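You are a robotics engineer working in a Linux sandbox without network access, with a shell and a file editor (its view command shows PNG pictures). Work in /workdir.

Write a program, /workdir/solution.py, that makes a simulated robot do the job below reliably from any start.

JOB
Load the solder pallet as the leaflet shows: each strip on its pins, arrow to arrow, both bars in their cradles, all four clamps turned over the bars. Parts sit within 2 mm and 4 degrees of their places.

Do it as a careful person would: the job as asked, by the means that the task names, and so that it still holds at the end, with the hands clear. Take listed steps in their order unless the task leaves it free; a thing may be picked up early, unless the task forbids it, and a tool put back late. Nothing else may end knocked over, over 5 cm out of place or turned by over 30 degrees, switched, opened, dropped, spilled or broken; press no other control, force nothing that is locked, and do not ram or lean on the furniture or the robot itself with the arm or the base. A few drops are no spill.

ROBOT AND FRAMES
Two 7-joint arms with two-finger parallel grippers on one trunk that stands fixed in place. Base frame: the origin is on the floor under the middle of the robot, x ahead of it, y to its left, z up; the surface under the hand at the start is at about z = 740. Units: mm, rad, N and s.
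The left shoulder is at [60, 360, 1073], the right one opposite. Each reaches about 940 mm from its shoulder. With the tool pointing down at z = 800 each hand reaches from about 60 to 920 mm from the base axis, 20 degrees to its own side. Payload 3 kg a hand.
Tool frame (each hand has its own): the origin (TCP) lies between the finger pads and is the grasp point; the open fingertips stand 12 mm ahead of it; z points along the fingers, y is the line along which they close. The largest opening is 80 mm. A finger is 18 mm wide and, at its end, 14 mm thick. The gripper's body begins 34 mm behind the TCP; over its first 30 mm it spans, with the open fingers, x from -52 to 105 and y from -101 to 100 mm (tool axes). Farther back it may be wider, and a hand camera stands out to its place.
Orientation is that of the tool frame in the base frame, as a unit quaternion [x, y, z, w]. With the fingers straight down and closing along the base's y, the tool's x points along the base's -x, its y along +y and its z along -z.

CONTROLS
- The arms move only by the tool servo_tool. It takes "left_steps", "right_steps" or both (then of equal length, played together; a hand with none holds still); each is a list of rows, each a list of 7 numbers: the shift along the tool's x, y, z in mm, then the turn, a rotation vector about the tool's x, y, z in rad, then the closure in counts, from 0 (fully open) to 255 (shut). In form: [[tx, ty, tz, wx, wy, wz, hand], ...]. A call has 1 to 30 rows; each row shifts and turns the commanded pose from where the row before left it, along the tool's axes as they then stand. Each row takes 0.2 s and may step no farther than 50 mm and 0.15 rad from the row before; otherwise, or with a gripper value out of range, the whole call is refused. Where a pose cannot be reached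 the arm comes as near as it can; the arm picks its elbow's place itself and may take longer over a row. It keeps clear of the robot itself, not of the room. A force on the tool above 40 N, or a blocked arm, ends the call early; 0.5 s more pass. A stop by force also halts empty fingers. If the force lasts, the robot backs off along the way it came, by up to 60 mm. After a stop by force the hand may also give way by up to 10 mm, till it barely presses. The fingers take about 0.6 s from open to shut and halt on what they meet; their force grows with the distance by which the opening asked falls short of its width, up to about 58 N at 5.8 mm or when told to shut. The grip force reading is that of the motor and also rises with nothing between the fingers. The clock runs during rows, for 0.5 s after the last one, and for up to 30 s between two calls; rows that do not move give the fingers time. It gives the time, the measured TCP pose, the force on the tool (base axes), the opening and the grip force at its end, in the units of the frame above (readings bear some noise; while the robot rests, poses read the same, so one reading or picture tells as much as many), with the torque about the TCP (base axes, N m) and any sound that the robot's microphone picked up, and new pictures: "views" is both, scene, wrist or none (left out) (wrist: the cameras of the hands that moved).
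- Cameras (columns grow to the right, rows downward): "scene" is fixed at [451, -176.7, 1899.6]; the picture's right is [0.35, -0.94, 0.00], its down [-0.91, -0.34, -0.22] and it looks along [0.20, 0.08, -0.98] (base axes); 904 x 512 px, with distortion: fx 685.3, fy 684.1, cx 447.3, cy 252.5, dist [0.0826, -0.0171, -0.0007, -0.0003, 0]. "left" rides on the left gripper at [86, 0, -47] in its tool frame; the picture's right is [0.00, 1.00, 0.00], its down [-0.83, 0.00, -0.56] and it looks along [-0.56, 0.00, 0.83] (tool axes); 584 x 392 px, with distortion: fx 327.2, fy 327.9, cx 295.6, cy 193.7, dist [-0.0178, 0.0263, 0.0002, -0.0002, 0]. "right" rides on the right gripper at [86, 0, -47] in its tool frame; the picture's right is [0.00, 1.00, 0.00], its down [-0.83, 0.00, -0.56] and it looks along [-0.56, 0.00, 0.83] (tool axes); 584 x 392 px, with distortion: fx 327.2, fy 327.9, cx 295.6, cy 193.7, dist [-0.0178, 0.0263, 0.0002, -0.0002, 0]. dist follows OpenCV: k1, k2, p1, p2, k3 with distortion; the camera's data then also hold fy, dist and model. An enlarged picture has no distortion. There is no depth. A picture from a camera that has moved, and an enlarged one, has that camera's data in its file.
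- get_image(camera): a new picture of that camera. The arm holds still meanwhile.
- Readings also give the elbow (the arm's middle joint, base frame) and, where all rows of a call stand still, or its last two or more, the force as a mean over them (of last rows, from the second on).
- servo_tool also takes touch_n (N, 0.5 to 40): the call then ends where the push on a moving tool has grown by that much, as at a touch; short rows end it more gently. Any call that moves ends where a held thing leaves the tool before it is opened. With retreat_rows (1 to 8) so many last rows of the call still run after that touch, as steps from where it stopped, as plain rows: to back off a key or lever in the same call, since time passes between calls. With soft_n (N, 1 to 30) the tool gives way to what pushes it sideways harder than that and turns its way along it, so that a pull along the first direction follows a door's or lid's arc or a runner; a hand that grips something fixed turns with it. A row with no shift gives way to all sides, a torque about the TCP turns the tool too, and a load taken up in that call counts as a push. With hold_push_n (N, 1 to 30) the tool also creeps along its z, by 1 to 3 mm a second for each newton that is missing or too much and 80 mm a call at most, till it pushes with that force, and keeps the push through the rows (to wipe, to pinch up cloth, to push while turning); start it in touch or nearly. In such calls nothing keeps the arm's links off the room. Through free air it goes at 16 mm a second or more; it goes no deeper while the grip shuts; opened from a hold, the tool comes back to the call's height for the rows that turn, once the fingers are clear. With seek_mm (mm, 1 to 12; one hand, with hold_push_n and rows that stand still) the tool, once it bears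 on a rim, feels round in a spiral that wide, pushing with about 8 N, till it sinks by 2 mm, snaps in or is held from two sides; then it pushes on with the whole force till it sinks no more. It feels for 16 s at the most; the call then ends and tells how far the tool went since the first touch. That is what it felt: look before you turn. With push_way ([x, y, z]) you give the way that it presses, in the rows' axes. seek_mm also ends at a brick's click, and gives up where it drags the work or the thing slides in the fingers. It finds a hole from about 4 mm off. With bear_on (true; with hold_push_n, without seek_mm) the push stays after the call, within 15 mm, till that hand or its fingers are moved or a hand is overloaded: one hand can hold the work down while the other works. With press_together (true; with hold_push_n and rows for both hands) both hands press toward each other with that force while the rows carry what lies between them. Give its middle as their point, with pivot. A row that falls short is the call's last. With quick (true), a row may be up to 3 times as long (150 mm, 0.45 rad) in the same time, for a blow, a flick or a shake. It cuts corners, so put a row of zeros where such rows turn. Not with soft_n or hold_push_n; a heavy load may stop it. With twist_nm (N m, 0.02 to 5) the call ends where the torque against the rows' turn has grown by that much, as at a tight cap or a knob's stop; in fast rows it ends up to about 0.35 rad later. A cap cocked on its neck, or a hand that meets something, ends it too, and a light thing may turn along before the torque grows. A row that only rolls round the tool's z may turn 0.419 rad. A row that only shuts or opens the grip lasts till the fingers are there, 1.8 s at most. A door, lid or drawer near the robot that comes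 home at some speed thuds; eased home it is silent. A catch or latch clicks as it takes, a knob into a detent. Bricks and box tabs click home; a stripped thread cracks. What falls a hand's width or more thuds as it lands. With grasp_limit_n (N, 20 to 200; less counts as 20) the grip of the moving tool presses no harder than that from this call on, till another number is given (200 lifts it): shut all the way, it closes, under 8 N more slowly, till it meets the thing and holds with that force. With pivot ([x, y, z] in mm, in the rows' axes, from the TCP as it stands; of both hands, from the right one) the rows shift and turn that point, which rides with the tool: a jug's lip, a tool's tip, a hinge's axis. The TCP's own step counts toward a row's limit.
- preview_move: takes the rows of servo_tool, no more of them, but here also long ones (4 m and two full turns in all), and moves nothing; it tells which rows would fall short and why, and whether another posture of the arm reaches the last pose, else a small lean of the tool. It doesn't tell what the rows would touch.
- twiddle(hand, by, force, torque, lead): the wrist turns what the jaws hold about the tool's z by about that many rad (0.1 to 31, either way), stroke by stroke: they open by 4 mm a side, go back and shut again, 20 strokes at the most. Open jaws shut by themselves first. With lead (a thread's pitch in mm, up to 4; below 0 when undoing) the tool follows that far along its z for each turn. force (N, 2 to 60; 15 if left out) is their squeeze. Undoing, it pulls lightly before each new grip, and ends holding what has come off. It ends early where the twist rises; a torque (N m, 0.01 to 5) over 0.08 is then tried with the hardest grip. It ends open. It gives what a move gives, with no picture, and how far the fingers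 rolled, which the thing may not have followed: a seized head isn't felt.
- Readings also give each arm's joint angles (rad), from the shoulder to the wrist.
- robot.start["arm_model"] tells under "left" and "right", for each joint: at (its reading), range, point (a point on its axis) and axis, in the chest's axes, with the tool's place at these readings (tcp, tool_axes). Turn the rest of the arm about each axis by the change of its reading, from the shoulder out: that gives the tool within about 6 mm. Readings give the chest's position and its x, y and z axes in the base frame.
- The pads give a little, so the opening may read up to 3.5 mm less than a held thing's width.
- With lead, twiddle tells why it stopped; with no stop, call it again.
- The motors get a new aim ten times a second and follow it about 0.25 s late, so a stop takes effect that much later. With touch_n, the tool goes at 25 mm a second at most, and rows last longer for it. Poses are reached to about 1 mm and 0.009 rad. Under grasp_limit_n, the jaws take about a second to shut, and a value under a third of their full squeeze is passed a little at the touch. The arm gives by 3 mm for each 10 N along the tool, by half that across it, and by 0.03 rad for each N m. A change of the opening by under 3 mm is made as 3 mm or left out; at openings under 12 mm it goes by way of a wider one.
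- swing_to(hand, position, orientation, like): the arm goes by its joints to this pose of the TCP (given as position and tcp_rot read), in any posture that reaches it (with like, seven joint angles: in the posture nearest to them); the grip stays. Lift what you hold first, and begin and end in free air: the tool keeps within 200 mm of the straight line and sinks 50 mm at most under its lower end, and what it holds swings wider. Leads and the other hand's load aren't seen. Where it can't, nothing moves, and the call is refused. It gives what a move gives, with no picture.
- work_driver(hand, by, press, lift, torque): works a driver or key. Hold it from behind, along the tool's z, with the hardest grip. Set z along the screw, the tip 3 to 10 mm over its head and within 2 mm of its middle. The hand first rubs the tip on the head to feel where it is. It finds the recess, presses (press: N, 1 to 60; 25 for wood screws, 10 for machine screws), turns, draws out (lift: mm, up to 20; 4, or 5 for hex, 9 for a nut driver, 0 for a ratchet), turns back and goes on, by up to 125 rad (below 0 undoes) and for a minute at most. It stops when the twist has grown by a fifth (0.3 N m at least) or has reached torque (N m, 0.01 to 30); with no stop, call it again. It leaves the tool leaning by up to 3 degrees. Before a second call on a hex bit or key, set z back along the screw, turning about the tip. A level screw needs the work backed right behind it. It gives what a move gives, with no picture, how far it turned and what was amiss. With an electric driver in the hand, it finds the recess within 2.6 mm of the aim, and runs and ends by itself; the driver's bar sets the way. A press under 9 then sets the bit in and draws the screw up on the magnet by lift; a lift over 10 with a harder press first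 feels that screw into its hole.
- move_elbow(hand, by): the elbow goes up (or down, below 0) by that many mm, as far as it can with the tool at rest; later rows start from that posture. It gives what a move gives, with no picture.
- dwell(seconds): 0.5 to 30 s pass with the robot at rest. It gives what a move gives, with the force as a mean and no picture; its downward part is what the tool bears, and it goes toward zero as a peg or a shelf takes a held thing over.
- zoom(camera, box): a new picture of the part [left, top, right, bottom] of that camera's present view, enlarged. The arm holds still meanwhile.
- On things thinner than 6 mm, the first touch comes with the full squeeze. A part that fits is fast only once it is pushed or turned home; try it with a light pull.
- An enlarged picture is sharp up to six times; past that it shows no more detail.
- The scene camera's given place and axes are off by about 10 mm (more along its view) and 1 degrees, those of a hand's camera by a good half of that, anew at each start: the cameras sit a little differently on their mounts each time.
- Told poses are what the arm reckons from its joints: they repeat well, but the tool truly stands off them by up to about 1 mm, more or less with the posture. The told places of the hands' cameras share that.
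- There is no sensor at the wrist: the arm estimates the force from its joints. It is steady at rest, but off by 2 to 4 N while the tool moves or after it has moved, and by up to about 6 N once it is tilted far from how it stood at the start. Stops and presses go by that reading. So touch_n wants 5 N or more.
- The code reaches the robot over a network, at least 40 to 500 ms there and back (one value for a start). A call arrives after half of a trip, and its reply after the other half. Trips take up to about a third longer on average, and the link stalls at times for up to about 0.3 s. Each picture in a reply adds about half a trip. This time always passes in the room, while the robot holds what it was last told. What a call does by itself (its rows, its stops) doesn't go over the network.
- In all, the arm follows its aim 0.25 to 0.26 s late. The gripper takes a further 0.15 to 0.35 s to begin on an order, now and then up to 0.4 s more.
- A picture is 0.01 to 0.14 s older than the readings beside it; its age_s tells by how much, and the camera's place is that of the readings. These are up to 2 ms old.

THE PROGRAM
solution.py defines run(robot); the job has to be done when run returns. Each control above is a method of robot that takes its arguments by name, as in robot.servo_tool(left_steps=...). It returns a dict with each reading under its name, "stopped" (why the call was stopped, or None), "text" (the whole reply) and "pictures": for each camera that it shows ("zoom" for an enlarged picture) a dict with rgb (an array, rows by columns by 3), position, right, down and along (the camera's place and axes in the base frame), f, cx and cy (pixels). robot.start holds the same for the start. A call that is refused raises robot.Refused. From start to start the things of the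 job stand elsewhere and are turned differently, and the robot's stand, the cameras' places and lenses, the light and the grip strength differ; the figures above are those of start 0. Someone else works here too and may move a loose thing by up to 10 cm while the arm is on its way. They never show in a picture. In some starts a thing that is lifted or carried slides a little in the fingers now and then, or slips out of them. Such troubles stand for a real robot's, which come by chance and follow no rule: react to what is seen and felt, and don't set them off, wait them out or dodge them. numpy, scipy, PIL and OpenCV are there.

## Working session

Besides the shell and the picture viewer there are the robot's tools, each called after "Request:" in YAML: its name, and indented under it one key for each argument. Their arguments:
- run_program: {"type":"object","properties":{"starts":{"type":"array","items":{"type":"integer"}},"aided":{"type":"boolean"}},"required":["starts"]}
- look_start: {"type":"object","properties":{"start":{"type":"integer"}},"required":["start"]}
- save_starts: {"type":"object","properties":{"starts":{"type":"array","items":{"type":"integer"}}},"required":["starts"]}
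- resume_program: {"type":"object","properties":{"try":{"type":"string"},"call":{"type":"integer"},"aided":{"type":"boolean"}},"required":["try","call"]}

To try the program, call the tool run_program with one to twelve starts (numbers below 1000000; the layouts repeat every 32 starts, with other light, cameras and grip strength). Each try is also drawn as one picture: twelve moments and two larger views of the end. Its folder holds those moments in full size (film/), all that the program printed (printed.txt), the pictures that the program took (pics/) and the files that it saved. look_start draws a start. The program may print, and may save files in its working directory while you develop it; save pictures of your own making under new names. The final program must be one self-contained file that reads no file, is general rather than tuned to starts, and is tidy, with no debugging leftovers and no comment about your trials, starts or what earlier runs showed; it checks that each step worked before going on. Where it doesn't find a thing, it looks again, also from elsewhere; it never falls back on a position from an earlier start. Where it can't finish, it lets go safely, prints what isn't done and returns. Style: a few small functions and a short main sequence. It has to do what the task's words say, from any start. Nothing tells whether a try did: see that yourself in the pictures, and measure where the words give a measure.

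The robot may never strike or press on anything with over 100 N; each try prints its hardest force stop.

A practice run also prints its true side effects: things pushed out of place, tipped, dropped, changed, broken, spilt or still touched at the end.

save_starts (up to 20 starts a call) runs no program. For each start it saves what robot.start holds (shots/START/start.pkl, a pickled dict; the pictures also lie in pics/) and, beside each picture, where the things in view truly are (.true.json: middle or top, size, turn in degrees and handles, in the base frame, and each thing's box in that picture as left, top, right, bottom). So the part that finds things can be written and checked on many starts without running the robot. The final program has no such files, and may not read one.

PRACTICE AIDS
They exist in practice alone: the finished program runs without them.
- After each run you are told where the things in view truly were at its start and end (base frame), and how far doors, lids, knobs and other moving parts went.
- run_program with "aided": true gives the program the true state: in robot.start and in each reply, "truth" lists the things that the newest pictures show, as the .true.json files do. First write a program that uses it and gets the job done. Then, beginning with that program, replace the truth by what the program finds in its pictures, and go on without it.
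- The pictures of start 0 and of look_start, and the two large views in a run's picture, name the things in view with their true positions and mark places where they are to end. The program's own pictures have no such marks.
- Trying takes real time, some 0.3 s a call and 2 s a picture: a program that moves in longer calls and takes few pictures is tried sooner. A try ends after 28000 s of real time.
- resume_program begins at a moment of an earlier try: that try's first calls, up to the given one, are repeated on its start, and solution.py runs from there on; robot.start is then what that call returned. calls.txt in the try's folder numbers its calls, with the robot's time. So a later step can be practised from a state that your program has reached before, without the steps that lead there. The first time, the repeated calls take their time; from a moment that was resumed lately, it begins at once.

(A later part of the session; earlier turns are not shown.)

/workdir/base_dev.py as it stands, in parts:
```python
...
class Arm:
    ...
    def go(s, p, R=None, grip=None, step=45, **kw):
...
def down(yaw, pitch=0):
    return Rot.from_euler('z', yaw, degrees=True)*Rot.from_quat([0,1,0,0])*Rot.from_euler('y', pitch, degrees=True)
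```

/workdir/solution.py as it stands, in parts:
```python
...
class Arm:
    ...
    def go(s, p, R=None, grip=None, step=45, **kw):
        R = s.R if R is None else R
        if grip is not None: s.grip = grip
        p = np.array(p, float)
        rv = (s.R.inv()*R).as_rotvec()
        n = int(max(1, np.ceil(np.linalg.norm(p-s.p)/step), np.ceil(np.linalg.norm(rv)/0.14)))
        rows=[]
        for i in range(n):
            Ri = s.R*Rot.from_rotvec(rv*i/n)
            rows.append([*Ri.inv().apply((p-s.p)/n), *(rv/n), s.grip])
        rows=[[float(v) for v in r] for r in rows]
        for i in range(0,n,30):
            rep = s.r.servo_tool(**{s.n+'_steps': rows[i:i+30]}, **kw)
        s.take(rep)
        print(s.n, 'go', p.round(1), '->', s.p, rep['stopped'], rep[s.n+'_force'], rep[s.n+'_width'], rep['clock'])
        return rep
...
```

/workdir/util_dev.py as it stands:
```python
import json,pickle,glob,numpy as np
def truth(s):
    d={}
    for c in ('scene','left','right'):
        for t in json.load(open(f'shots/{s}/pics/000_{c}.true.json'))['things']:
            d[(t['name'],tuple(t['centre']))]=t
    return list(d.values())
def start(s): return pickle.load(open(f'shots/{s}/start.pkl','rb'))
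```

Request:
run_program:
  starts: [0]
  aided: true

```text
start 0: the program ran to its end; ended at 31 s after 26 calls; force stops 0; side effects: none; picture: runs/004_start0/film.png
truly, at the start (base frame, mm): green socket strip middle [684.0, 104.0, 748.0], turned -136.0 degrees; green socket strip middle [801.0, -393.0, 748.0], turned 52.0 degrees; green socket strip middle [540.0, 86.0, 748.0], turned -175.0 degrees; blue socket strip middle [666.0, -326.0, 748.0], turned 5.0 degrees; blue socket strip middle [830.0, 77.0, 748.0], turned 123.0 degrees; blue socket strip middle [553.0, -353.0, 748.0], turned -163.0 degrees; hold-down bar middle [659.0, 230.0, 749.0], turned 33.0 degrees; hold-down bar middle [837.0, -525.0, 749.0], turned 170.0 degrees; front right turn clamp middle [658.0, -239.0, 774.0], turned to 0.0 degrees (shut 0.0, open 90.0); black solder pallet middle [715.0, -120.0, 752.0], turned -90.0 degrees; back right turn clamp middle [778.0, -239.0, 774.0], turned to 0.0 degrees (shut 0.0, open 90.0); front left turn clamp middle [658.0, -1.0, 774.0], turned to 0.0 degrees (shut 0.0, open 90.0); back left turn clamp middle [778.0, -1.0, 774.0], turned to 0.0 degrees (shut 0.0, open 90.0); leaflet middle [1017.0, -111.0, 873.0], turned -90.0 degrees
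truly, at the end (base frame, mm): green socket strip middle [684.0, 104.0, 748.0], turned -136.0 degrees; green socket strip middle [801.0, -393.0, 748.0], turned 52.0 degrees; green socket strip middle [540.0, 86.0, 748.0], turned -175.0 degrees; blue socket strip middle [666.0, -326.0, 748.0], turned 5.0 degrees; blue socket strip middle [830.0, 77.0, 748.0], turned 123.0 degrees; blue socket strip middle [553.0, -353.0, 748.0], turned -163.0 degrees; hold-down bar middle [659.0, 230.0, 749.0], turned 33.0 degrees; hold-down bar middle [837.0, -525.0, 749.0], turned 170.0 degrees; white stock box middle [1060.0, -552.0, 758.0], turned -90.0 degrees; white stock box middle [1063.0, -450.0, 794.0], turned -87.0 degrees; white stock box middle [1060.0, -450.0, 758.0], turned -93.0 degrees; back right turn clamp middle [778.0, -239.0, 774.0], turned to 0.0 degrees (shut 0.0, open 90.0); front right turn clamp middle [658.0, -239.0, 774.0], turned to 0.0 degrees (shut 0.0, open 90.0); front left turn clamp middle [658.0, -1.0, 774.0], turned to 0.0 degrees (shut 0.0, open 90.0); black solder pallet middle [715.0, -120.0, 752.0], turned -90.0 degrees; leaflet middle [1017.0, -111.0, 873.0], turned -90.0 degrees
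truly, parts that move: front right turn clamp turns from 0 (shut) to 90 (open) degrees: 0 at the start, 0 to 0 on the way, 0 at the end; back right turn clamp turns from 0 (shut) to 90 (open) degrees: 0 at the start, 0 to 0 on the way, 0 at the end; front left turn clamp turns from 0 (shut) to 90 (open) degrees: 0 at the start, 0 to 0 on the way, 0 at the end; back left turn clamp turns from 0 (shut) to 90 (open) degrees: 0 at the start, 0 to 0 on the way, 0 at the end
right go [ 600. -450. 1020.] -> [ 599.8 -450.9 1020.4] None [1.6, 0.1, -3.0] 80.1 2.0
2.85 times; it has an f, cx and cy of its own
right go [ 715. -120.  950.] -> [ 715.4 -120.1  948.2] None [1.0, -0.7, -1.7] 80.1 5.3
right go [ 760. -120.  950.] -> [ 757.  -120.6  949.9] None [2.3, -1.7, -2.7] 80.1 8.4
right go [ 760. -120.  900.] -> [ 759.9 -119.2  900.4] None [1.6, 0.4, -1.4] 80.1 12.0
right go [ 700. -120.  850.] -> [ 700.3 -121.2  849.6] None [0.9, -1.0, -1.3] 80.1 13.8
right go [ 660. -220.  830.] -> [ 659.6 -219.4  830.2] None [0.9, 0.1, -0.6] 80.1 15.3
right go [ 660. -220.  830.] -> [ 660.5 -219.7  830.1] None [1.4, 0.2, -0.5] 80.1 18.5
right go [ 666. -326.  810.] -> [ 666.  -326.3  810. ] None [0.6, -0.7, -1.7] 80.1 21.9
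right go [ 666. -326.  810.] -> [ 666.  -326.1  810.3] None [0.9, -1.5, -1.0] 80.1 25.2
right go [ 837. -525.  830.] -> [ 836.4 -525.7  829.6] None [0.0, 0.2, -2.2] 80.1 27.5
right go [ 837. -525.  830.] -> [ 837.8 -523.9  829.6] None [0.0, -1.6, -1.3] 80.1 30.8
taken
```

```bash
cd /workdir; ls runs/004_start0 runs/004_start0/pics; cat runs/004_start0/calls.txt | cut -c1-150 | head -30
```

```text
runs/004_start0:
calls.txt
film
film.png
pics
pics.pkl
printed.txt
solution.py

runs/004_start0/pics:
000_left.json
000_left.png
000_right.json
000_right.png
000_scene.json
000_scene.png
002_zoom.json
002_zoom.png
005_right.json
005_right.png
007_right.json
007_right.png
008_zoom.json
008_zoom.png
009_zoom.json
009_zoom.png
010_zoom.json
010_zoom.png
011_zoom.json
011_zoom.png
014_right.json
014_right.png
016_right.json
016_right.png
018_right.json
018_right.png
021_right.json
021_right.png
023_right.json
023_right.png
026_right.json
026_right.png
028_right.json
028_right.png
031_right.json
031_right.png
1 2.0 s servo_tool
2 2.2 s zoom
3 5.3 s servo_tool
4 5.4 s get_image
5 8.4 s servo_tool
6 8.5 s get_image
7 8.7 s zoom
8 8.9 s zoom
9 9.2 s zoom
10 9.4 s zoom
11 12.0 s servo_tool
12 12.1 s get_image
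13 13.8 s servo_tool
14 13.9 s get_image
15 15.3 s servo_tool
16 15.4 s get_image
17 18.5 s servo_tool
18 18.7 s get_image
19 21.9 s servo_tool
20 22.1 s get_image
21 25.2 s servo_tool
22 25.4 s get_image
23 27.5 s servo_tool
24 27.6 s get_image
25 30.8 s servo_tool
26 30.9 s get_image
```

View /workdir/runs/004_start0/pics/002_zoom.png

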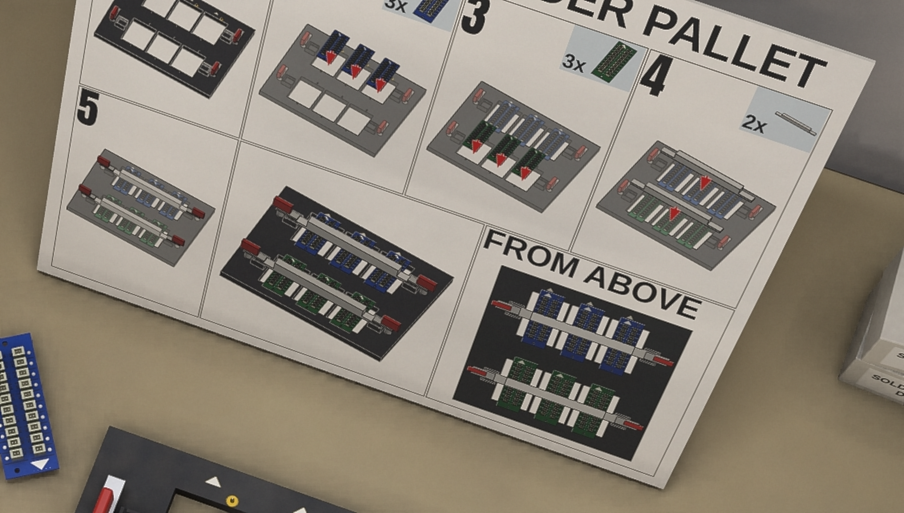

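```bash
cd /workdir; cat > mont.py <<'E'
import sys,cv2,numpy as np
out,cols,sc=sys.argv[1],int(sys.argv[2]),float(sys.argv[3])
ims=[cv2.imread(f) for f in sys.argv[4:]]
h,w=ims[0].shape[:2]
ims=[cv2.resize(i,(int(w*sc),int(h*sc)),interpolation=cv2.INTER_CUBIC if sc>1 else cv2.INTER_AREA) for i in ims]
for i,f in zip(ims,sys.argv[4:]): cv2.putText(i,f.split('/')[-1][:-4],(4,14),0,0.5,(0,255,255),1)
while len(ims)%cols: ims.append(ims[0]*0)
cv2.imwrite(out,np.vstack([np.hstack(ims[i:i+cols]) for i in range(0,len(ims),cols)]))
E
cd runs/004_start0/pics; python3 /workdir/mont.py /workdir/pics/m.png 3 1 005_right.png 007_right.png 014_right.png 016_right.png 018_right.png 021_right.png 023_right.png 026_right.png 028_right.png; python3 /workdir/mont.py /workdir/pics/m2.png 2 1 00[89]_zoom.png 01[01]_zoom.png; cat 008_zoom.json; file 008_zoom.png
```

```text
{"position": [689.3, -120.7, 1020.7], "right": [-0.0004, 1.0, -0.0011], "down": [0.9584, 0.0007, 0.2854], "along": [0.2854, -0.0009, -0.9584], "f": 952.6, "cx": 571.0, "cy": 273.5, "age_s": 0.094}bash: file: command not found
```

View /workdir/pics/m.png

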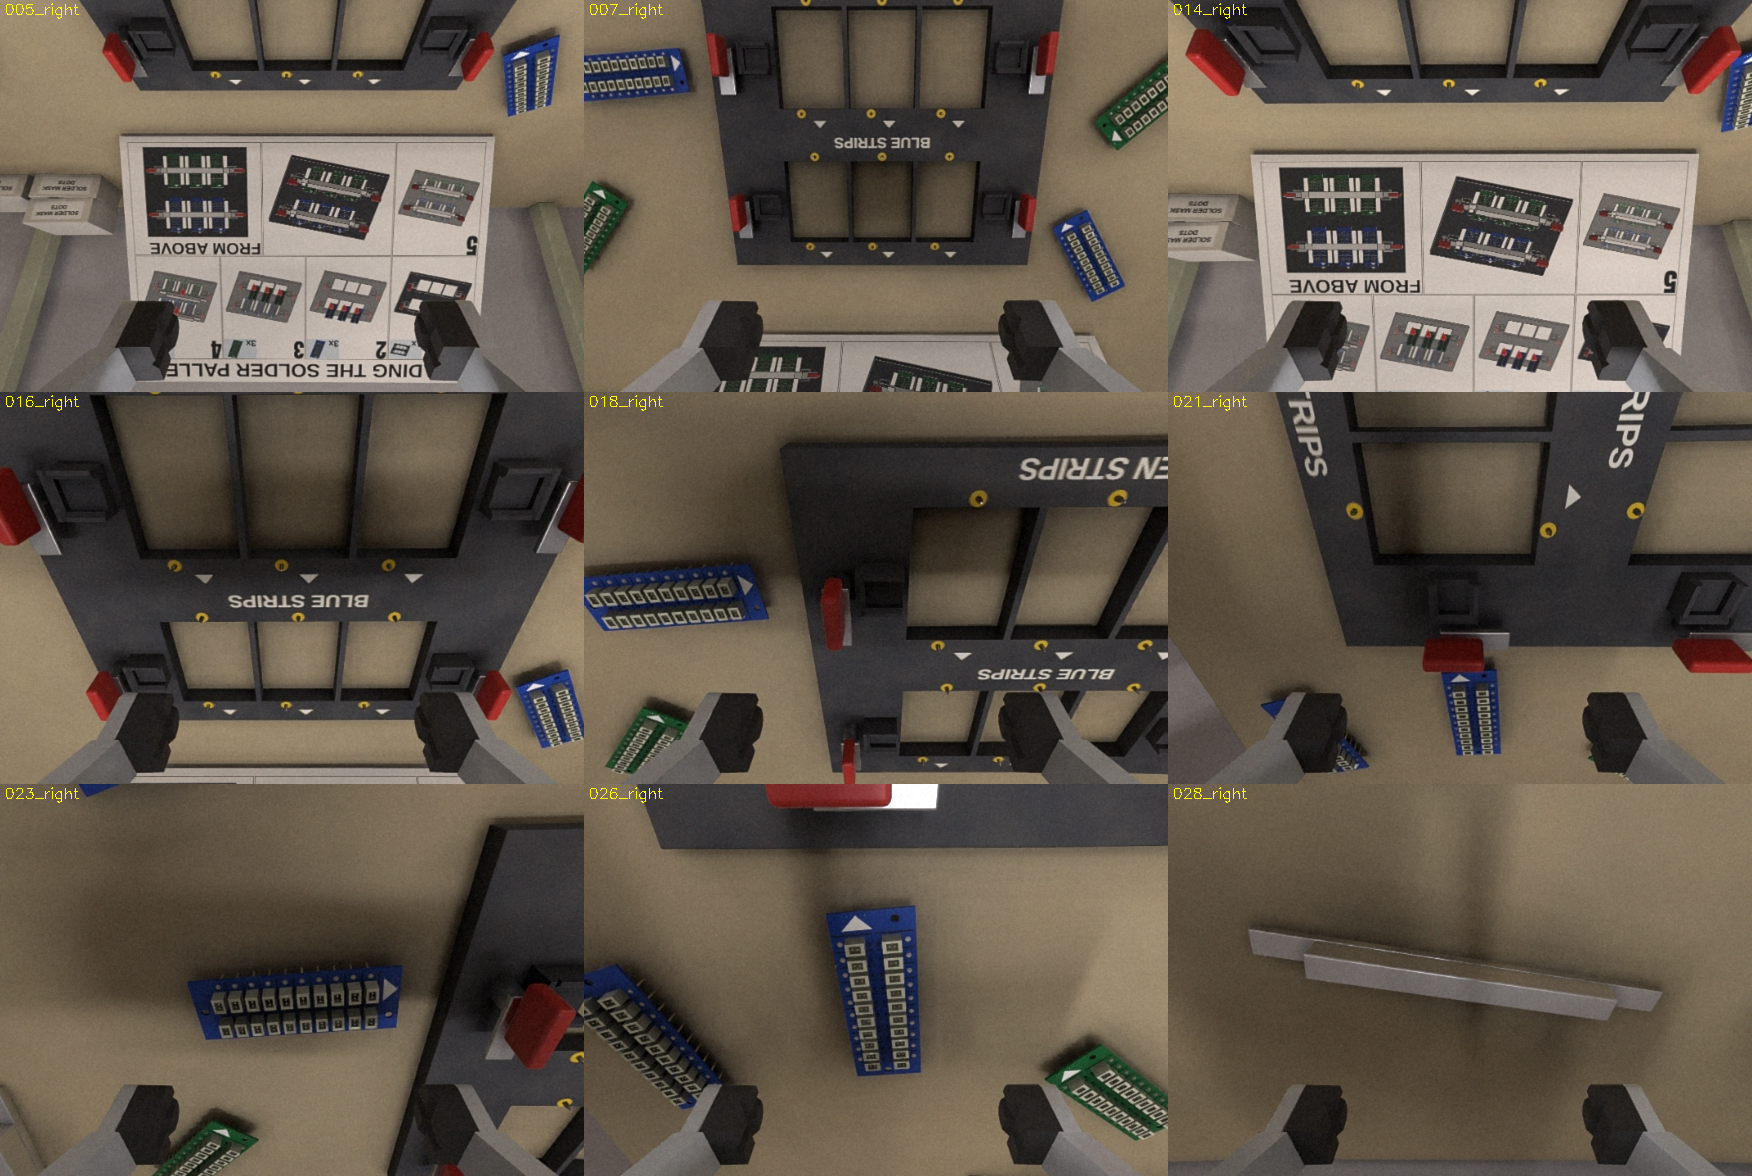

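```bash
cd /workdir; python3 -c "
from util_dev import *
import cv2
for k in range(2):
    ims=[cv2.resize(start(s)['pictures']['right']['rgb'][::-1,::-1],(467,314),interpolation=cv2.INTER_AREA) for s in range(16*k,16*k+16)]
    m=np.vstack([np.hstack(ims[i*4:i*4+4]) for i in range(4)])
    cv2.imwrite(f'pics/mont{k}.png',m[...,::-1])
"
```

```text
(no output)
```

View /workdir/pics/mont0.png

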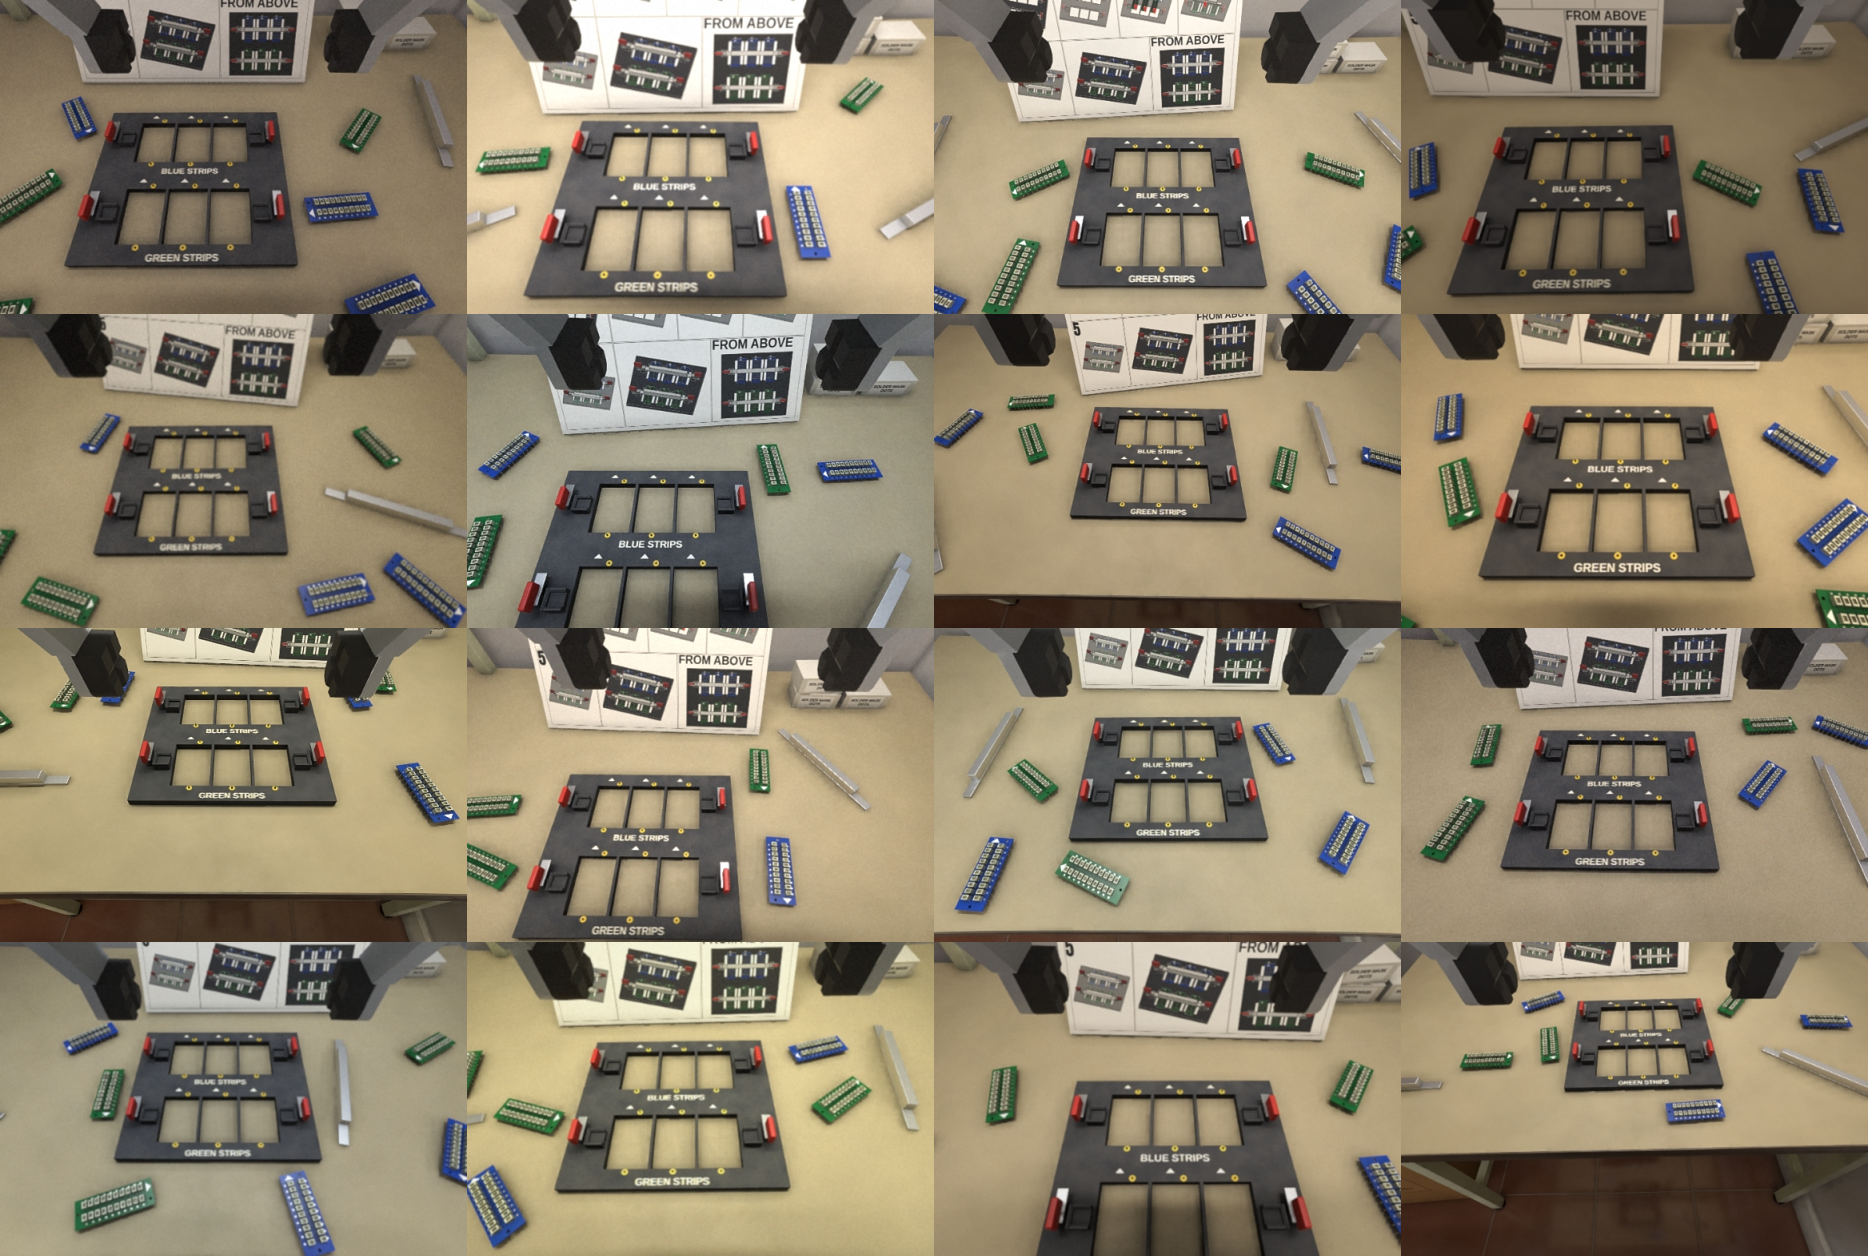

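View /workdir/pics/mont1.png

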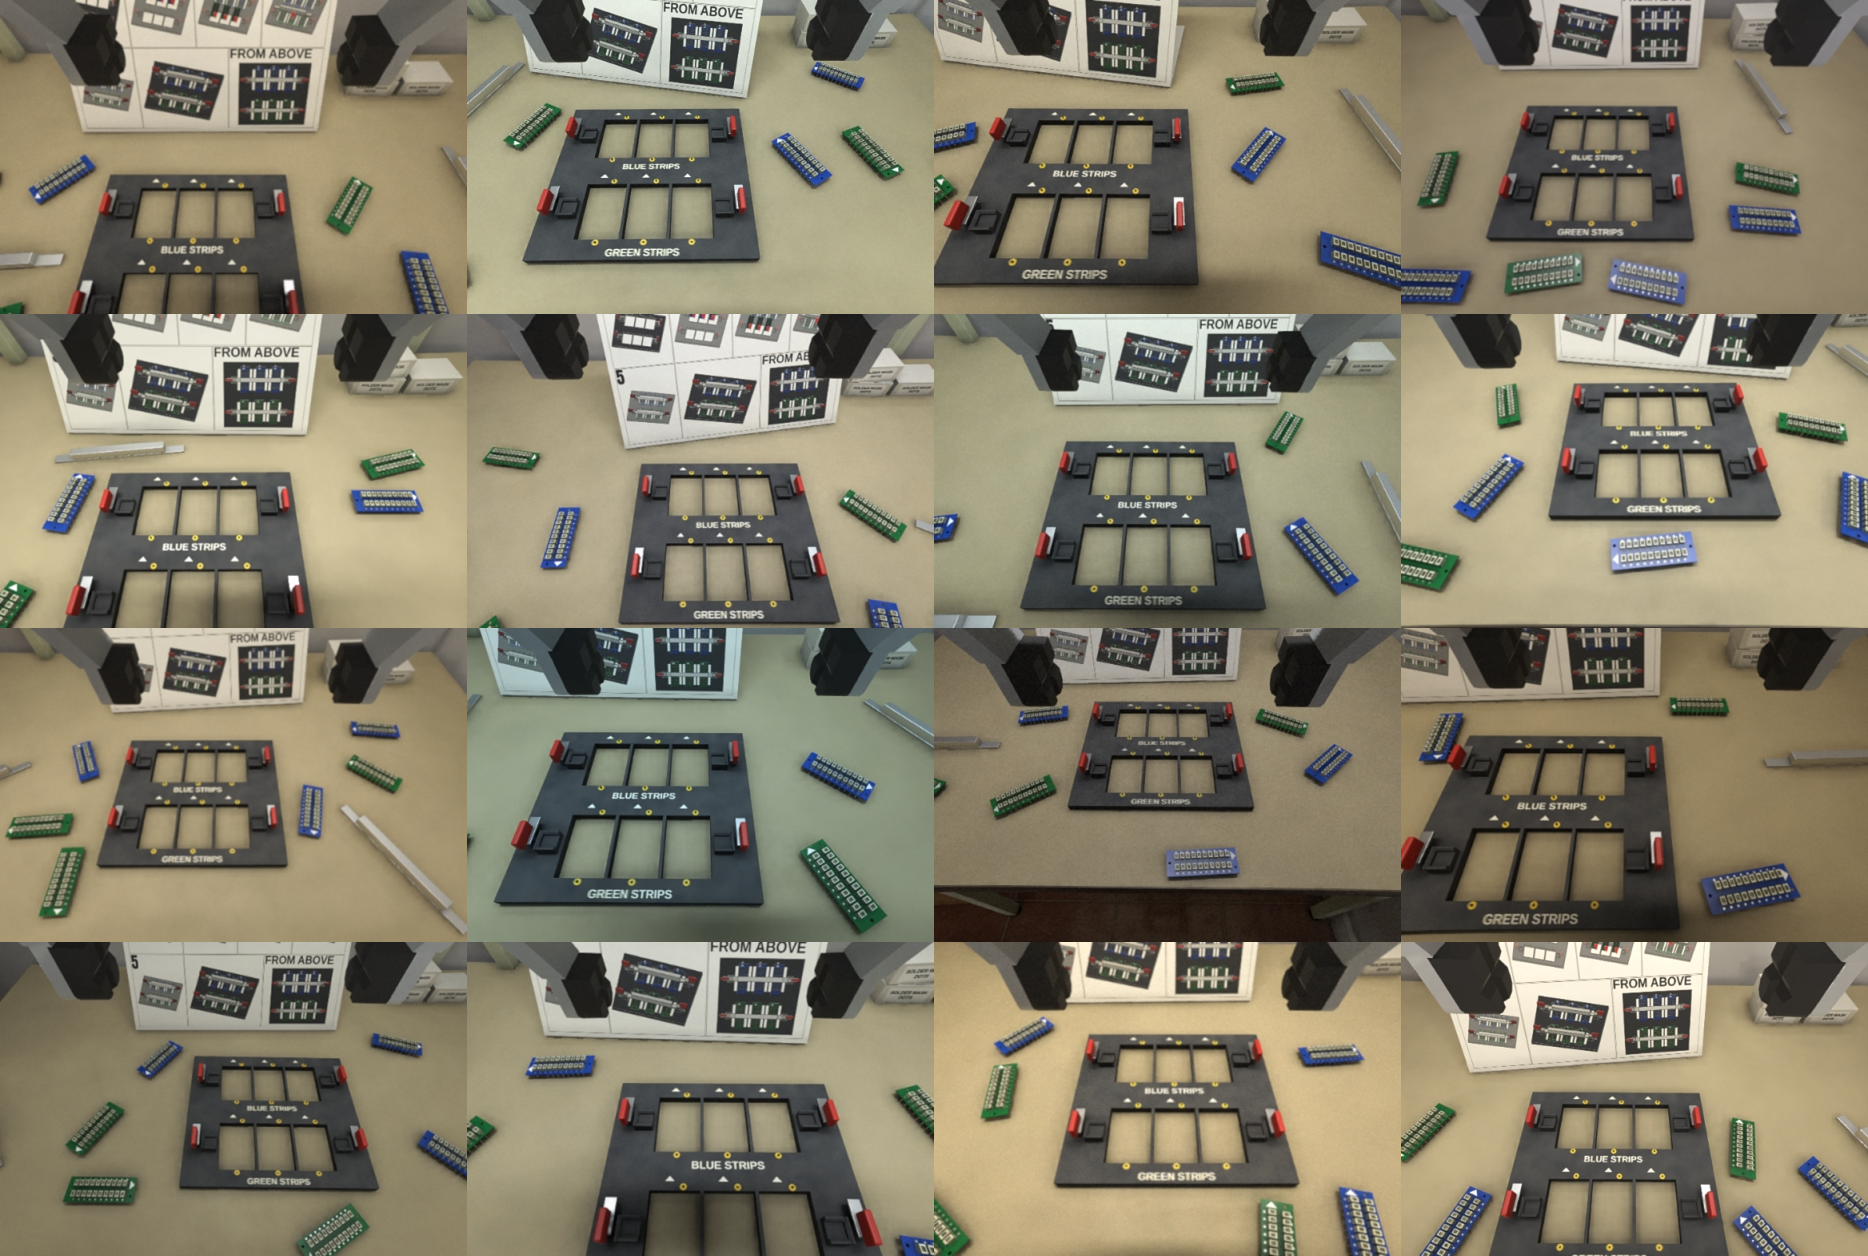

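```bash
cd /workdir; python3 -c "
from util_dev import *
from scipy.spatial.transform import Rotation as Rot
for s in range(0,32,2):
    S=start(s)
    o=[]
    for h in ('left','right'):
        p=S['pictures'][h]; R=Rot.from_quat(S[h+'_tcp_rot']).inv()
        o.append((R.apply(p['position']-S[h+'_position']).round(1).tolist(),R.apply(p['along']).round(3).tolist(),R.apply(p['right']).round(3).tolist(),p['f'],p['cx'],p['cy']))
    print(s,*o[1], o[0][0],o[0][3])
"
cat base_dev.py > solution.py; cat >> solution.py <<'E'
def run(robot):
    L, R = Arm(robot,'left'), Arm(robot,'right')
    pics=[]
    def keep(a,r,k,tag):
        p=dict(r['pictures'][k]); p.update(tcp=a.p.copy(),quat=a.R.as_quat(),hand=a.n,tag=tag); pics.append(p); return p
    def shot(a,tag='cal'):
        return keep(a,robot.get_image(camera=a.n),a.n,tag)
    def zoomat(a,p,X,k,tag):
        d=np.array(X,float)-p['position']; z=d@p['along']
        u,v=p['cx']+p['f']*(d@p['right'])/z,p['cy']+p['f']*(d@p['down'])/z
        w,h=292/k,196/k
        u=np.clip(u,w,584-w); v=np.clip(v,h,392-h)
        keep(a,robot.zoom(camera=a.n,box=[int(u-w),int(v-h),int(u+w),int(v+h)]),'zoom',tag)
    for pos,yaw,pit in [((715,-120,940),0,20),((690,-120,900),0,0),((715,-120,900),60,10),((715,-120,900),-60,10),((715,-120,900),110,15),((715,-120,900),-100,15),((715,-120,860),0,25),((650,-120,850),0,-20)]:
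        R.go(pos,down(yaw,pit)); shot(R)
    R.go([660,-170,810],down(0,25)); p=shot(R)
    zoomat(R,p,[613,-170,750],6,'pin_top')
    R.go([690,-215,830],down(0,25)); p=shot(R)
    zoomat(R,p,[655,-225,760],2.2,'cradle_top')
    R.go([600,-180,800],down(0,-30)); p=shot(R)
    zoomat(R,p,[613,-170,752],6,'pin_side')
    zoomat(R,p,[655,-225,762],3,'cradle_side')
    R.go([600,-180,850],down(0,0))
    R.go([655,-180,820],down(-90,0)); p=shot(R)
    zoomat(R,p,[655,-225,762],3,'cradle_side2')
    R.go([700,-326,830],down(0,25)); p=shot(R)
    zoomat(R,p,[666,-326,748],2,'strip_top')
    zoomat(R,p,[663,-290,748],5,'strip_top_a')
    zoomat(R,p,[670,-364,748],5,'strip_top_b')
    R.go([520,-353,850],down(0,0))
    R.go([510,-353,775],down(17,-38)); p=shot(R)
    zoomat(R,p,[553,-353,748],2.5,'strip_side')
    zoomat(R,p,[563,-386,748],6,'strip_side_a')
    R.go([520,-353,870],down(0,0))
    R.go([837,-525,850],down(0,0))
    R.go([730,-506,800],down(-10,-20)); p=shot(R)
    zoomat(R,p,[745,-509,748],3,'bar_end')
    R.go([837,-525,850],down(-10,0))
    R.go([837,-525,850],down(80,0)); p=shot(R)
    R.go([837,-525,880],down(80,25)); p=shot(R)
    zoomat(R,p,[745,-509,748],4,'bar_top')
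    R.go([600,-450,1000],down(0))
    for pos,yaw,pit in [((715,-120,940),0,20),((690,-120,900),0,0),((715,-120,900),60,10),((715,-120,900),-60,10),((715,-120,900),-110,15),((715,-120,860),0,25)]:
        L.go(pos,down(yaw,pit)); shot(L)
    pickle.dump(pics,open('pics.pkl','wb'))
E
```

```text
0 [86.1, 0.1, -46.8] [-0.563, -0.0, 0.826] [-0.001, 1.0, -0.0] 327.2 295.6 193.7 [86.0, 0.0, -48.1] 327.2
2 [85.8, 0.2, -46.5] [-0.561, 0.0, 0.828] [0.0, 1.0, 0.0] 327.2 295.6 193.7 [85.5, -0.2, -48.3] 327.2
4 [85.2, 0.5, -46.7] [-0.562, -0.002, 0.827] [-0.0, 1.0, 0.002] 327.2 295.6 193.7 [85.6, -0.2, -48.1] 327.2
6 [86.0, 0.4, -47.2] [-0.564, -0.001, 0.826] [-0.001, 1.0, 0.001] 327.2 295.6 193.7 [85.7, 0.3, -47.7] 327.2
8 [86.2, 0.3, -47.0] [-0.563, 0.0, 0.827] [0.001, 1.0, 0.001] 327.2 295.6 193.7 [85.9, 0.0, -48.1] 327.2
10 [86.3, -0.5, -46.9] [-0.562, -0.001, 0.827] [0.0, 1.0, 0.001] 327.2 295.6 193.7 [86.1, -0.0, -48.3] 327.2
12 [86.3, -0.2, -47.4] [-0.562, 0.001, 0.827] [-0.0, 1.0, -0.001] 327.2 295.6 193.7 [86.0, 0.2, -48.0] 327.2
14 [85.6, 0.6, -47.0] [-0.56, -0.001, 0.828] [0.001, 1.0, 0.002] 327.2 295.6 193.7 [85.6, 0.3, -48.0] 327.2
16 [85.9, 0.5, -47.2] [-0.562, -0.001, 0.828] [-0.003, 1.0, -0.001] 327.2 295.6 193.7 [85.6, 0.2, -48.0] 327.2
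18 [85.5, -0.6, -46.9] [-0.562, 0.0, 0.827] [0.0, 1.0, -0.0] 327.2 295.6 193.7 [85.7, -0.3, -48.3] 327.2
20 [85.8, -0.8, -47.2] [-0.562, 0.003, 0.827] [0.002, 1.0, -0.002] 327.2 295.6 193.7 [85.6, 0.1, -47.6] 327.2
22 [80.4, -0.8, -38.8] [-0.561, 0.001, 0.828] [0.001, 1.0, -0.0] 327.2 295.6 193.7 [86.0, -0.2, -47.9] 327.2
24 [83.6, 0.5, -44.0] [-0.562, -0.001, 0.827] [-0.0, 1.0, 0.001] 327.2 295.6 193.7 [85.7, -0.1, -47.8] 327.2
26 [86.1, 0.5, -46.9] [-0.563, -0.0, 0.826] [-0.001, 1.0, -0.0] 327.2 295.6 193.7 [85.6, 0.0, -48.2] 327.2
28 [86.3, -0.2, -47.0] [-0.562, -0.0, 0.827] [-0.001, 1.0, -0.0] 327.2 295.6 193.7 [85.8, 0.2, -47.9] 327.2
30 [85.4, -0.8, -46.7] [-0.561, -0.001, 0.828] [-0.0, 1.0, 0.001] 327.2 295.6 193.7 [86.0, -0.3, -47.8] 327.2
```

Request:
run_program:
  starts: [0]

```text
start 0: the program ran to its end; ended at 50 s after 64 calls; force stops 0; side effects: none; picture: runs/005_start0/film.png
truly, at the start (base frame, mm): green socket strip middle [684.0, 104.0, 748.0], turned -136.0 degrees; green socket strip middle [801.0, -393.0, 748.0], turned 52.0 degrees; green socket strip middle [540.0, 86.0, 748.0], turned -175.0 degrees; blue socket strip middle [666.0, -326.0, 748.0], turned 5.0 degrees; blue socket strip middle [830.0, 77.0, 748.0], turned 123.0 degrees; blue socket strip middle [553.0, -353.0, 748.0], turned -163.0 degrees; hold-down bar middle [659.0, 230.0, 749.0], turned 33.0 degrees; hold-down bar middle [837.0, -525.0, 749.0], turned 170.0 degrees; front right turn clamp middle [658.0, -239.0, 774.0], turned to 0.0 degrees (shut 0.0, open 90.0); black solder pallet middle [715.0, -120.0, 752.0], turned -90.0 degrees; back right turn clamp middle [778.0, -239.0, 774.0], turned to 0.0 degrees (shut 0.0, open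 90.0); front left turn clamp middle [658.0, -1.0, 774.0], turned to 0.0 degrees (shut 0.0, open 90.0); back left turn clamp middle [778.0, -1.0, 774.0], turned to 0.0 degrees (shut 0.0, open 90.0); leaflet middle [1017.0, -111.0, 873.0], turned -90.0 degrees
truly, at the end (base frame, mm): green socket strip middle [684.0, 104.0, 748.0], turned -136.0 degrees; green socket strip middle [801.0, -393.0, 748.0], turned 52.0 degrees; green socket strip middle [540.0, 86.0, 748.0], turned -175.0 degrees; blue socket strip middle [666.0, -326.0, 748.0], turned 5.0 degrees; blue socket strip middle [830.0, 77.0, 748.0], turned 123.0 degrees; blue socket strip middle [553.0, -353.0, 748.0], turned -163.0 degrees; hold-down bar middle [659.0, 230.0, 749.0], turned 33.0 degrees; hold-down bar middle [837.0, -525.0, 749.0], turned 170.0 degrees; black solder pallet middle [715.0, -120.0, 752.0], turned -90.0 degrees; front right turn clamp middle [658.0, -239.0, 774.0], turned to 0.0 degrees (shut 0.0, open 90.0); back right turn clamp middle [778.0, -239.0, 774.0], turned to 0.0 degrees (shut 0.0, open 90.0); front left turn clamp middle [658.0, -1.0, 774.0], turned to 0.0 degrees (shut 0.0, open 90.0); back left turn clamp middle [778.0, -1.0, 774.0], turned to 0.0 degrees (shut 0.0, open 90.0); leaflet middle [1017.0, -111.0, 873.0], turned -90.0 degrees
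truly, parts that move: front right turn clamp turns from 0 (shut) to 90 (open) degrees: 0 at the start, 0 to 0 on the way, 0 at the end; back right turn clamp turns from 0 (shut) to 90 (open) degrees: 0 at the start, 0 to 0 on the way, 0 at the end; front left turn clamp turns from 0 (shut) to 90 (open) degrees: 0 at the start, 0 to 0 on the way, 0 at the end; back left turn clamp turns from 0 (shut) to 90 (open) degrees: 0 at the start, 0 to 0 on the way, 0 at the end
go [ 715. -120.  940.] -> [ 715.2 -121.3  941.2] None [1.6, -1.7, -3.3] 80.1 2.2
right go [ 690. -120.  900.] -> [ 690.6 -119.7  899.7] None [1.1, -1.0, -0.7] 80.1 3.8
right go [ 715. -120.  900.] -> [ 714.1 -119.1  899.1] None [-1.0, -1.3, -2.3] 80.1 7.0
right go [ 715. -120.  900.] -> [ 715.5 -119.9  900. ] None [0.9, -3.2, -0.6] 80.1 10.8
right go [ 715. -120.  900.] -> [ 715.3 -120.   900.3] None [0.8, 0.7, 0.5] 80.1 16.1
right go [ 715. -120.  900.] -> [ 714.9 -119.5  900.9] None [1.2, -1.9, -2.6] 80.1 21.6
right go [ 715. -120.  860.] -> [ 715.3 -120.   899.8] None [0.0, -0.9, 0.6] 80.1 23.5
right go [ 650. -120.  850.] -> [ 714.  -120.4  899.8] None [1.1, -1.5, -2.4] 80.1 24.6
right go [ 660. -170.  810.] -> [ 713.  -119.4  898.8] None [2.6, -0.3, -1.2] 80.1 25.8
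right go [ 690. -215.  830.] -> [ 711.9 -119.7  899. ] None [2.0, 0.4, -2.3] 80.1 27.1
right go [ 600. -180.  800.] -> [ 709.5 -119.8  898.3] None [1.3, 0.0, -1.7] 80.1 28.3
right go [ 600. -180.  850.] -> [ 708.2 -120.1  898. ] None [1.9, -0.8, -1.8] 80.1 29.8
right go [ 655. -180.  820.] -> [ 694.6 -132.3  880.6] None [0.7, -2.2, -1.1] 80.1 30.7
right go [ 700. -326.  830.] -> [ 693.8 -132.7  881. ] None [2.0, -3.0, -0.9] 80.1 31.9
right go [ 520. -353.  850.] -> [ 692.  -133.3  880.8] None [1.1, -1.7, -0.9] 80.1 33.6
right go [ 510. -353.  775.] -> [ 689.3 -134.   880.2] None [3.2, -1.2, -2.7] 80.1 34.5
right go [ 520. -353.  870.] -> [ 687.1 -135.1  880.2] None [1.4, -1.1, -2.4] 80.1 36.0
right go [ 837. -525.  850.] -> [ 687.6 -136.1  880. ] None [2.3, -0.3, -3.2] 80.1 36.8
right go [ 730. -506.  800.] -> [ 687.6 -136.   880. ] None [2.3, -0.5, -3.1] 80.1 37.7
right go [ 837. -525.  850.] -> [ 686.9 -137.2  880.1] None [1.1, 0.6, -2.0] 80.1 38.9
right go [ 837. -525.  850.] -> [ 686.  -137.6  880. ] None [1.4, 0.5, -1.9] 80.1 39.8
right go [ 837. -525.  880.] -> [ 685.3 -138.7  880.3] None [1.4, 1.3, -2.5] 80.1 40.9
right go [ 600. -450. 1000.] -> [ 685.3 -138.6  880.3] None [1.5, 1.4, -2.4] 80.1 42.1
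left go [ 715. -120.  940.] -> [665.7 -15.9 969.8] None [0.7, 2.1, -0.3] 80.1 44.4
left go [ 690. -120.  900.] -> [665.5 -14.9 970.4] None [0.4, 2.0, 0.6] 80.1 45.5
left go [ 715. -120.  900.] -> [666.3 -16.  969.7] None [0.1, 2.3, 0.4] 80.1 46.5
left go [ 715. -120.  900.] -> [666.2 -16.  969.6] None [0.1, 2.1, 0.4] 80.1 47.6
left go [ 715. -120.  900.] -> [666.2 -16.  969.6] None [0.2, 2.1, 0.4] 80.1 48.6
left go [ 715. -120.  860.] -> [666.2 -16.  969.6] None [0.2, 2.1, 0.3] 80.1 49.7
```

```bash
cd /workdir; python3 -c "
from util_dev import *
SL=np.array([60,360]);SR=np.array([60,-360])
for s in range(32):
    T=truth(s)
    P=[t for t in T if 'pallet' in t['name']][0]['centre'][:2]
    d=lambda p:(int(np.linalg.norm(p-SL)),int(np.linalg.norm(p-SR)))
    P=np.array(P)
    far=[(t['name'][:4],t['centre'][:2],t['yaw'],min(d(np.array(t['centre'][:2])))) for t in T if ('strip' in t['name'] or 'bar' in t['name']) and min(d(np.array(t['centre'][:2])))>780]
    print(s,P,'slotBL',d(P+[60,50]),'BM',d(P+[60,0])[1],'clampBL',d(P+[60,119]),' '.join('%s(%d,%d,y%d):%d'%(a,*b,c,e) for a,b,c,e in far))
"; cat runs/005_start0/calls.txt | head -20 | tail -12
```

```text
0 [ 715. -120.] slotBL (834, 771) BM 754 clampBL (800, 800) blue(830,77,y123):820 hold(837,-525,y170):794
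1 [ 665. -170.] slotBL (820, 706) BM 691 clampBL (781, 733) gree(855,-498,y-137):806
2 [ 665. -170.] slotBL (820, 706) BM 691 clampBL (781, 733) 
3 [765. -70.] slotBL (854, 837) BM 818 clampBL (825, 867) hold(870,-491,y115):820
4 [ 765. -120.] slotBL (877, 818) BM 801 clampBL (845, 845) gree(838,-444,y115):782 blue(875,70,y74):865
5 [ 665. -170.] slotBL (820, 706) BM 691 clampBL (781, 733) blue(823,73,y-117):815
6 [ 765. -170.] slotBL (903, 801) BM 788 clampBL (868, 825) gree(792,70,y-61):787 gree(904,105,y7):881
7 [ 715. -170.] slotBL (861, 754) BM 739 clampBL (824, 778) blue(818,85,y109):806
8 [ 715. -170.] slotBL (861, 754) BM 739 clampBL (824, 778) gree(875,-458,y83):820 gree(825,123,y86):800 blue(841,40,y-96):844
9 [ 665. -220.] slotBL (850, 691) BM 679 clampBL (809, 713) 
10 [ 715. -170.] slotBL (861, 754) BM 739 clampBL (824, 778) 
11 [ 715. -120.] slotBL (834, 771) BM 754 clampBL (800, 800) gree(806,105,y-83):788 gree(859,-398,y-176):799 blue(844,-523,y-35):800
12 [ 715. -220.] slotBL (890, 739) BM 728 clampBL (850, 760) blue(827,20,y37):838
13 [ 665. -120.] slotBL (791, 725) BM 706 clampBL (756, 755) 
14 [ 665. -270.] slotBL (882, 679) BM 671 clampBL (838, 697) gree(769,-30,y105):782
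15 [715. -70.] slotBL (809, 791) BM 771 clampBL (779, 823) blue(844,147,y28):812
16 [ 615. -170.] slotBL (780, 660) BM 643 clampBL (739, 688) 
17 [ 715. -170.] slotBL (861, 754) BM 739 clampBL (824, 778) gree(806,29,y64):816 blue(928,-506,y-35):880 hold(875,144,y164):843
18 [ 665. -270.] slotBL (882, 679) BM 671 clampBL (838, 697) gree(852,-524,y11):808
19 [ 665. -270.] slotBL (882, 679) BM 671 clampBL (838, 697) hold(835,-580,y-168):805
20 [ 665. -120.] slotBL (791, 725) BM 706 clampBL (756, 755) hold(831,17,y-84):843
21 [665. -70.] slotBL (765, 746) BM 725 clampBL (734, 780) 
22 [ 665. -120.] slotBL (791, 725) BM 706 clampBL (756, 755) 
23 [ 665. -170.] slotBL (820, 706) BM 691 clampBL (781, 733) 
24 [ 715. -120.] slotBL (834, 771) BM 754 clampBL (800, 800) blue(868,-469,y-7):815
25 [ 715. -170.] slotBL (861, 754) BM 739 clampBL (824, 778) hold(831,156,y179):797 hold(837,-591,y31):810
26 [715. -70.] slotBL (809, 791) BM 771 clampBL (779, 823) 
27 [ 715. -170.] slotBL (861, 754) BM 739 clampBL (824, 778) gree(910,-373,y0):850 blue(839,7,y95):855
28 [ 665. -270.] slotBL (882, 679) BM 671 clampBL (838, 697) blue(830,-533,y161):789
29 [ 665. -220.] slotBL (850, 691) BM 679 clampBL (809, 713) blue(821,14,y3):835
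30 [ 615. -220.] slotBL (811, 643) BM 630 clampBL (768, 667) 
31 [ 665. -170.] slotBL (820, 706) BM 691 clampBL (781, 733) 
9 16.1 s servo_tool
10 16.2 s get_image
11 21.6 s servo_tool
12 21.8 s get_image
13 23.5 s servo_tool
14 23.7 s get_image
15 24.6 s servo_tool
16 24.7 s get_image
17 25.8 s servo_tool
18 25.9 s get_image
19 26.2 s zoom
20 27.1 s servo_tool
```

```bash
cd /workdir; python3 - <<'E'
s=open('solution.py').read()
s=s.replace("((715,-120,900),60,10),((715,-120,900),-60,10),((715,-120,900),110,15),((715,-120,900),-100,15),","((715,-120,900),60,10),((715,-120,900),120,15),((715,-120,900),170,15),((715,-120,900),30,0),((715,-120,900),-60,10),")
s=s.replace("[((715,-120,940),0,20),((690,-120,900),0,0),((715,-120,900),60,10),((715,-120,900),-60,10),((715,-120,900),-110,15),((715,-120,860),0,25)]","[((660,-90,940),0,20),((660,-90,900),0,0),((660,-90,900),50,10),((660,-90,900),-60,10),((660,-90,900),-120,15),((660,-90,860),0,25)]")
s=s.replace("R.go([600,-450,1000],down(0))","R.go([550,-500,1000],down(0))")
s=s.replace("rep['clock'])","rep['clock'], rep[s.n+'_joint angles'])")
open('solution.py','w').write(s)
E
```

```text
(no output)
```

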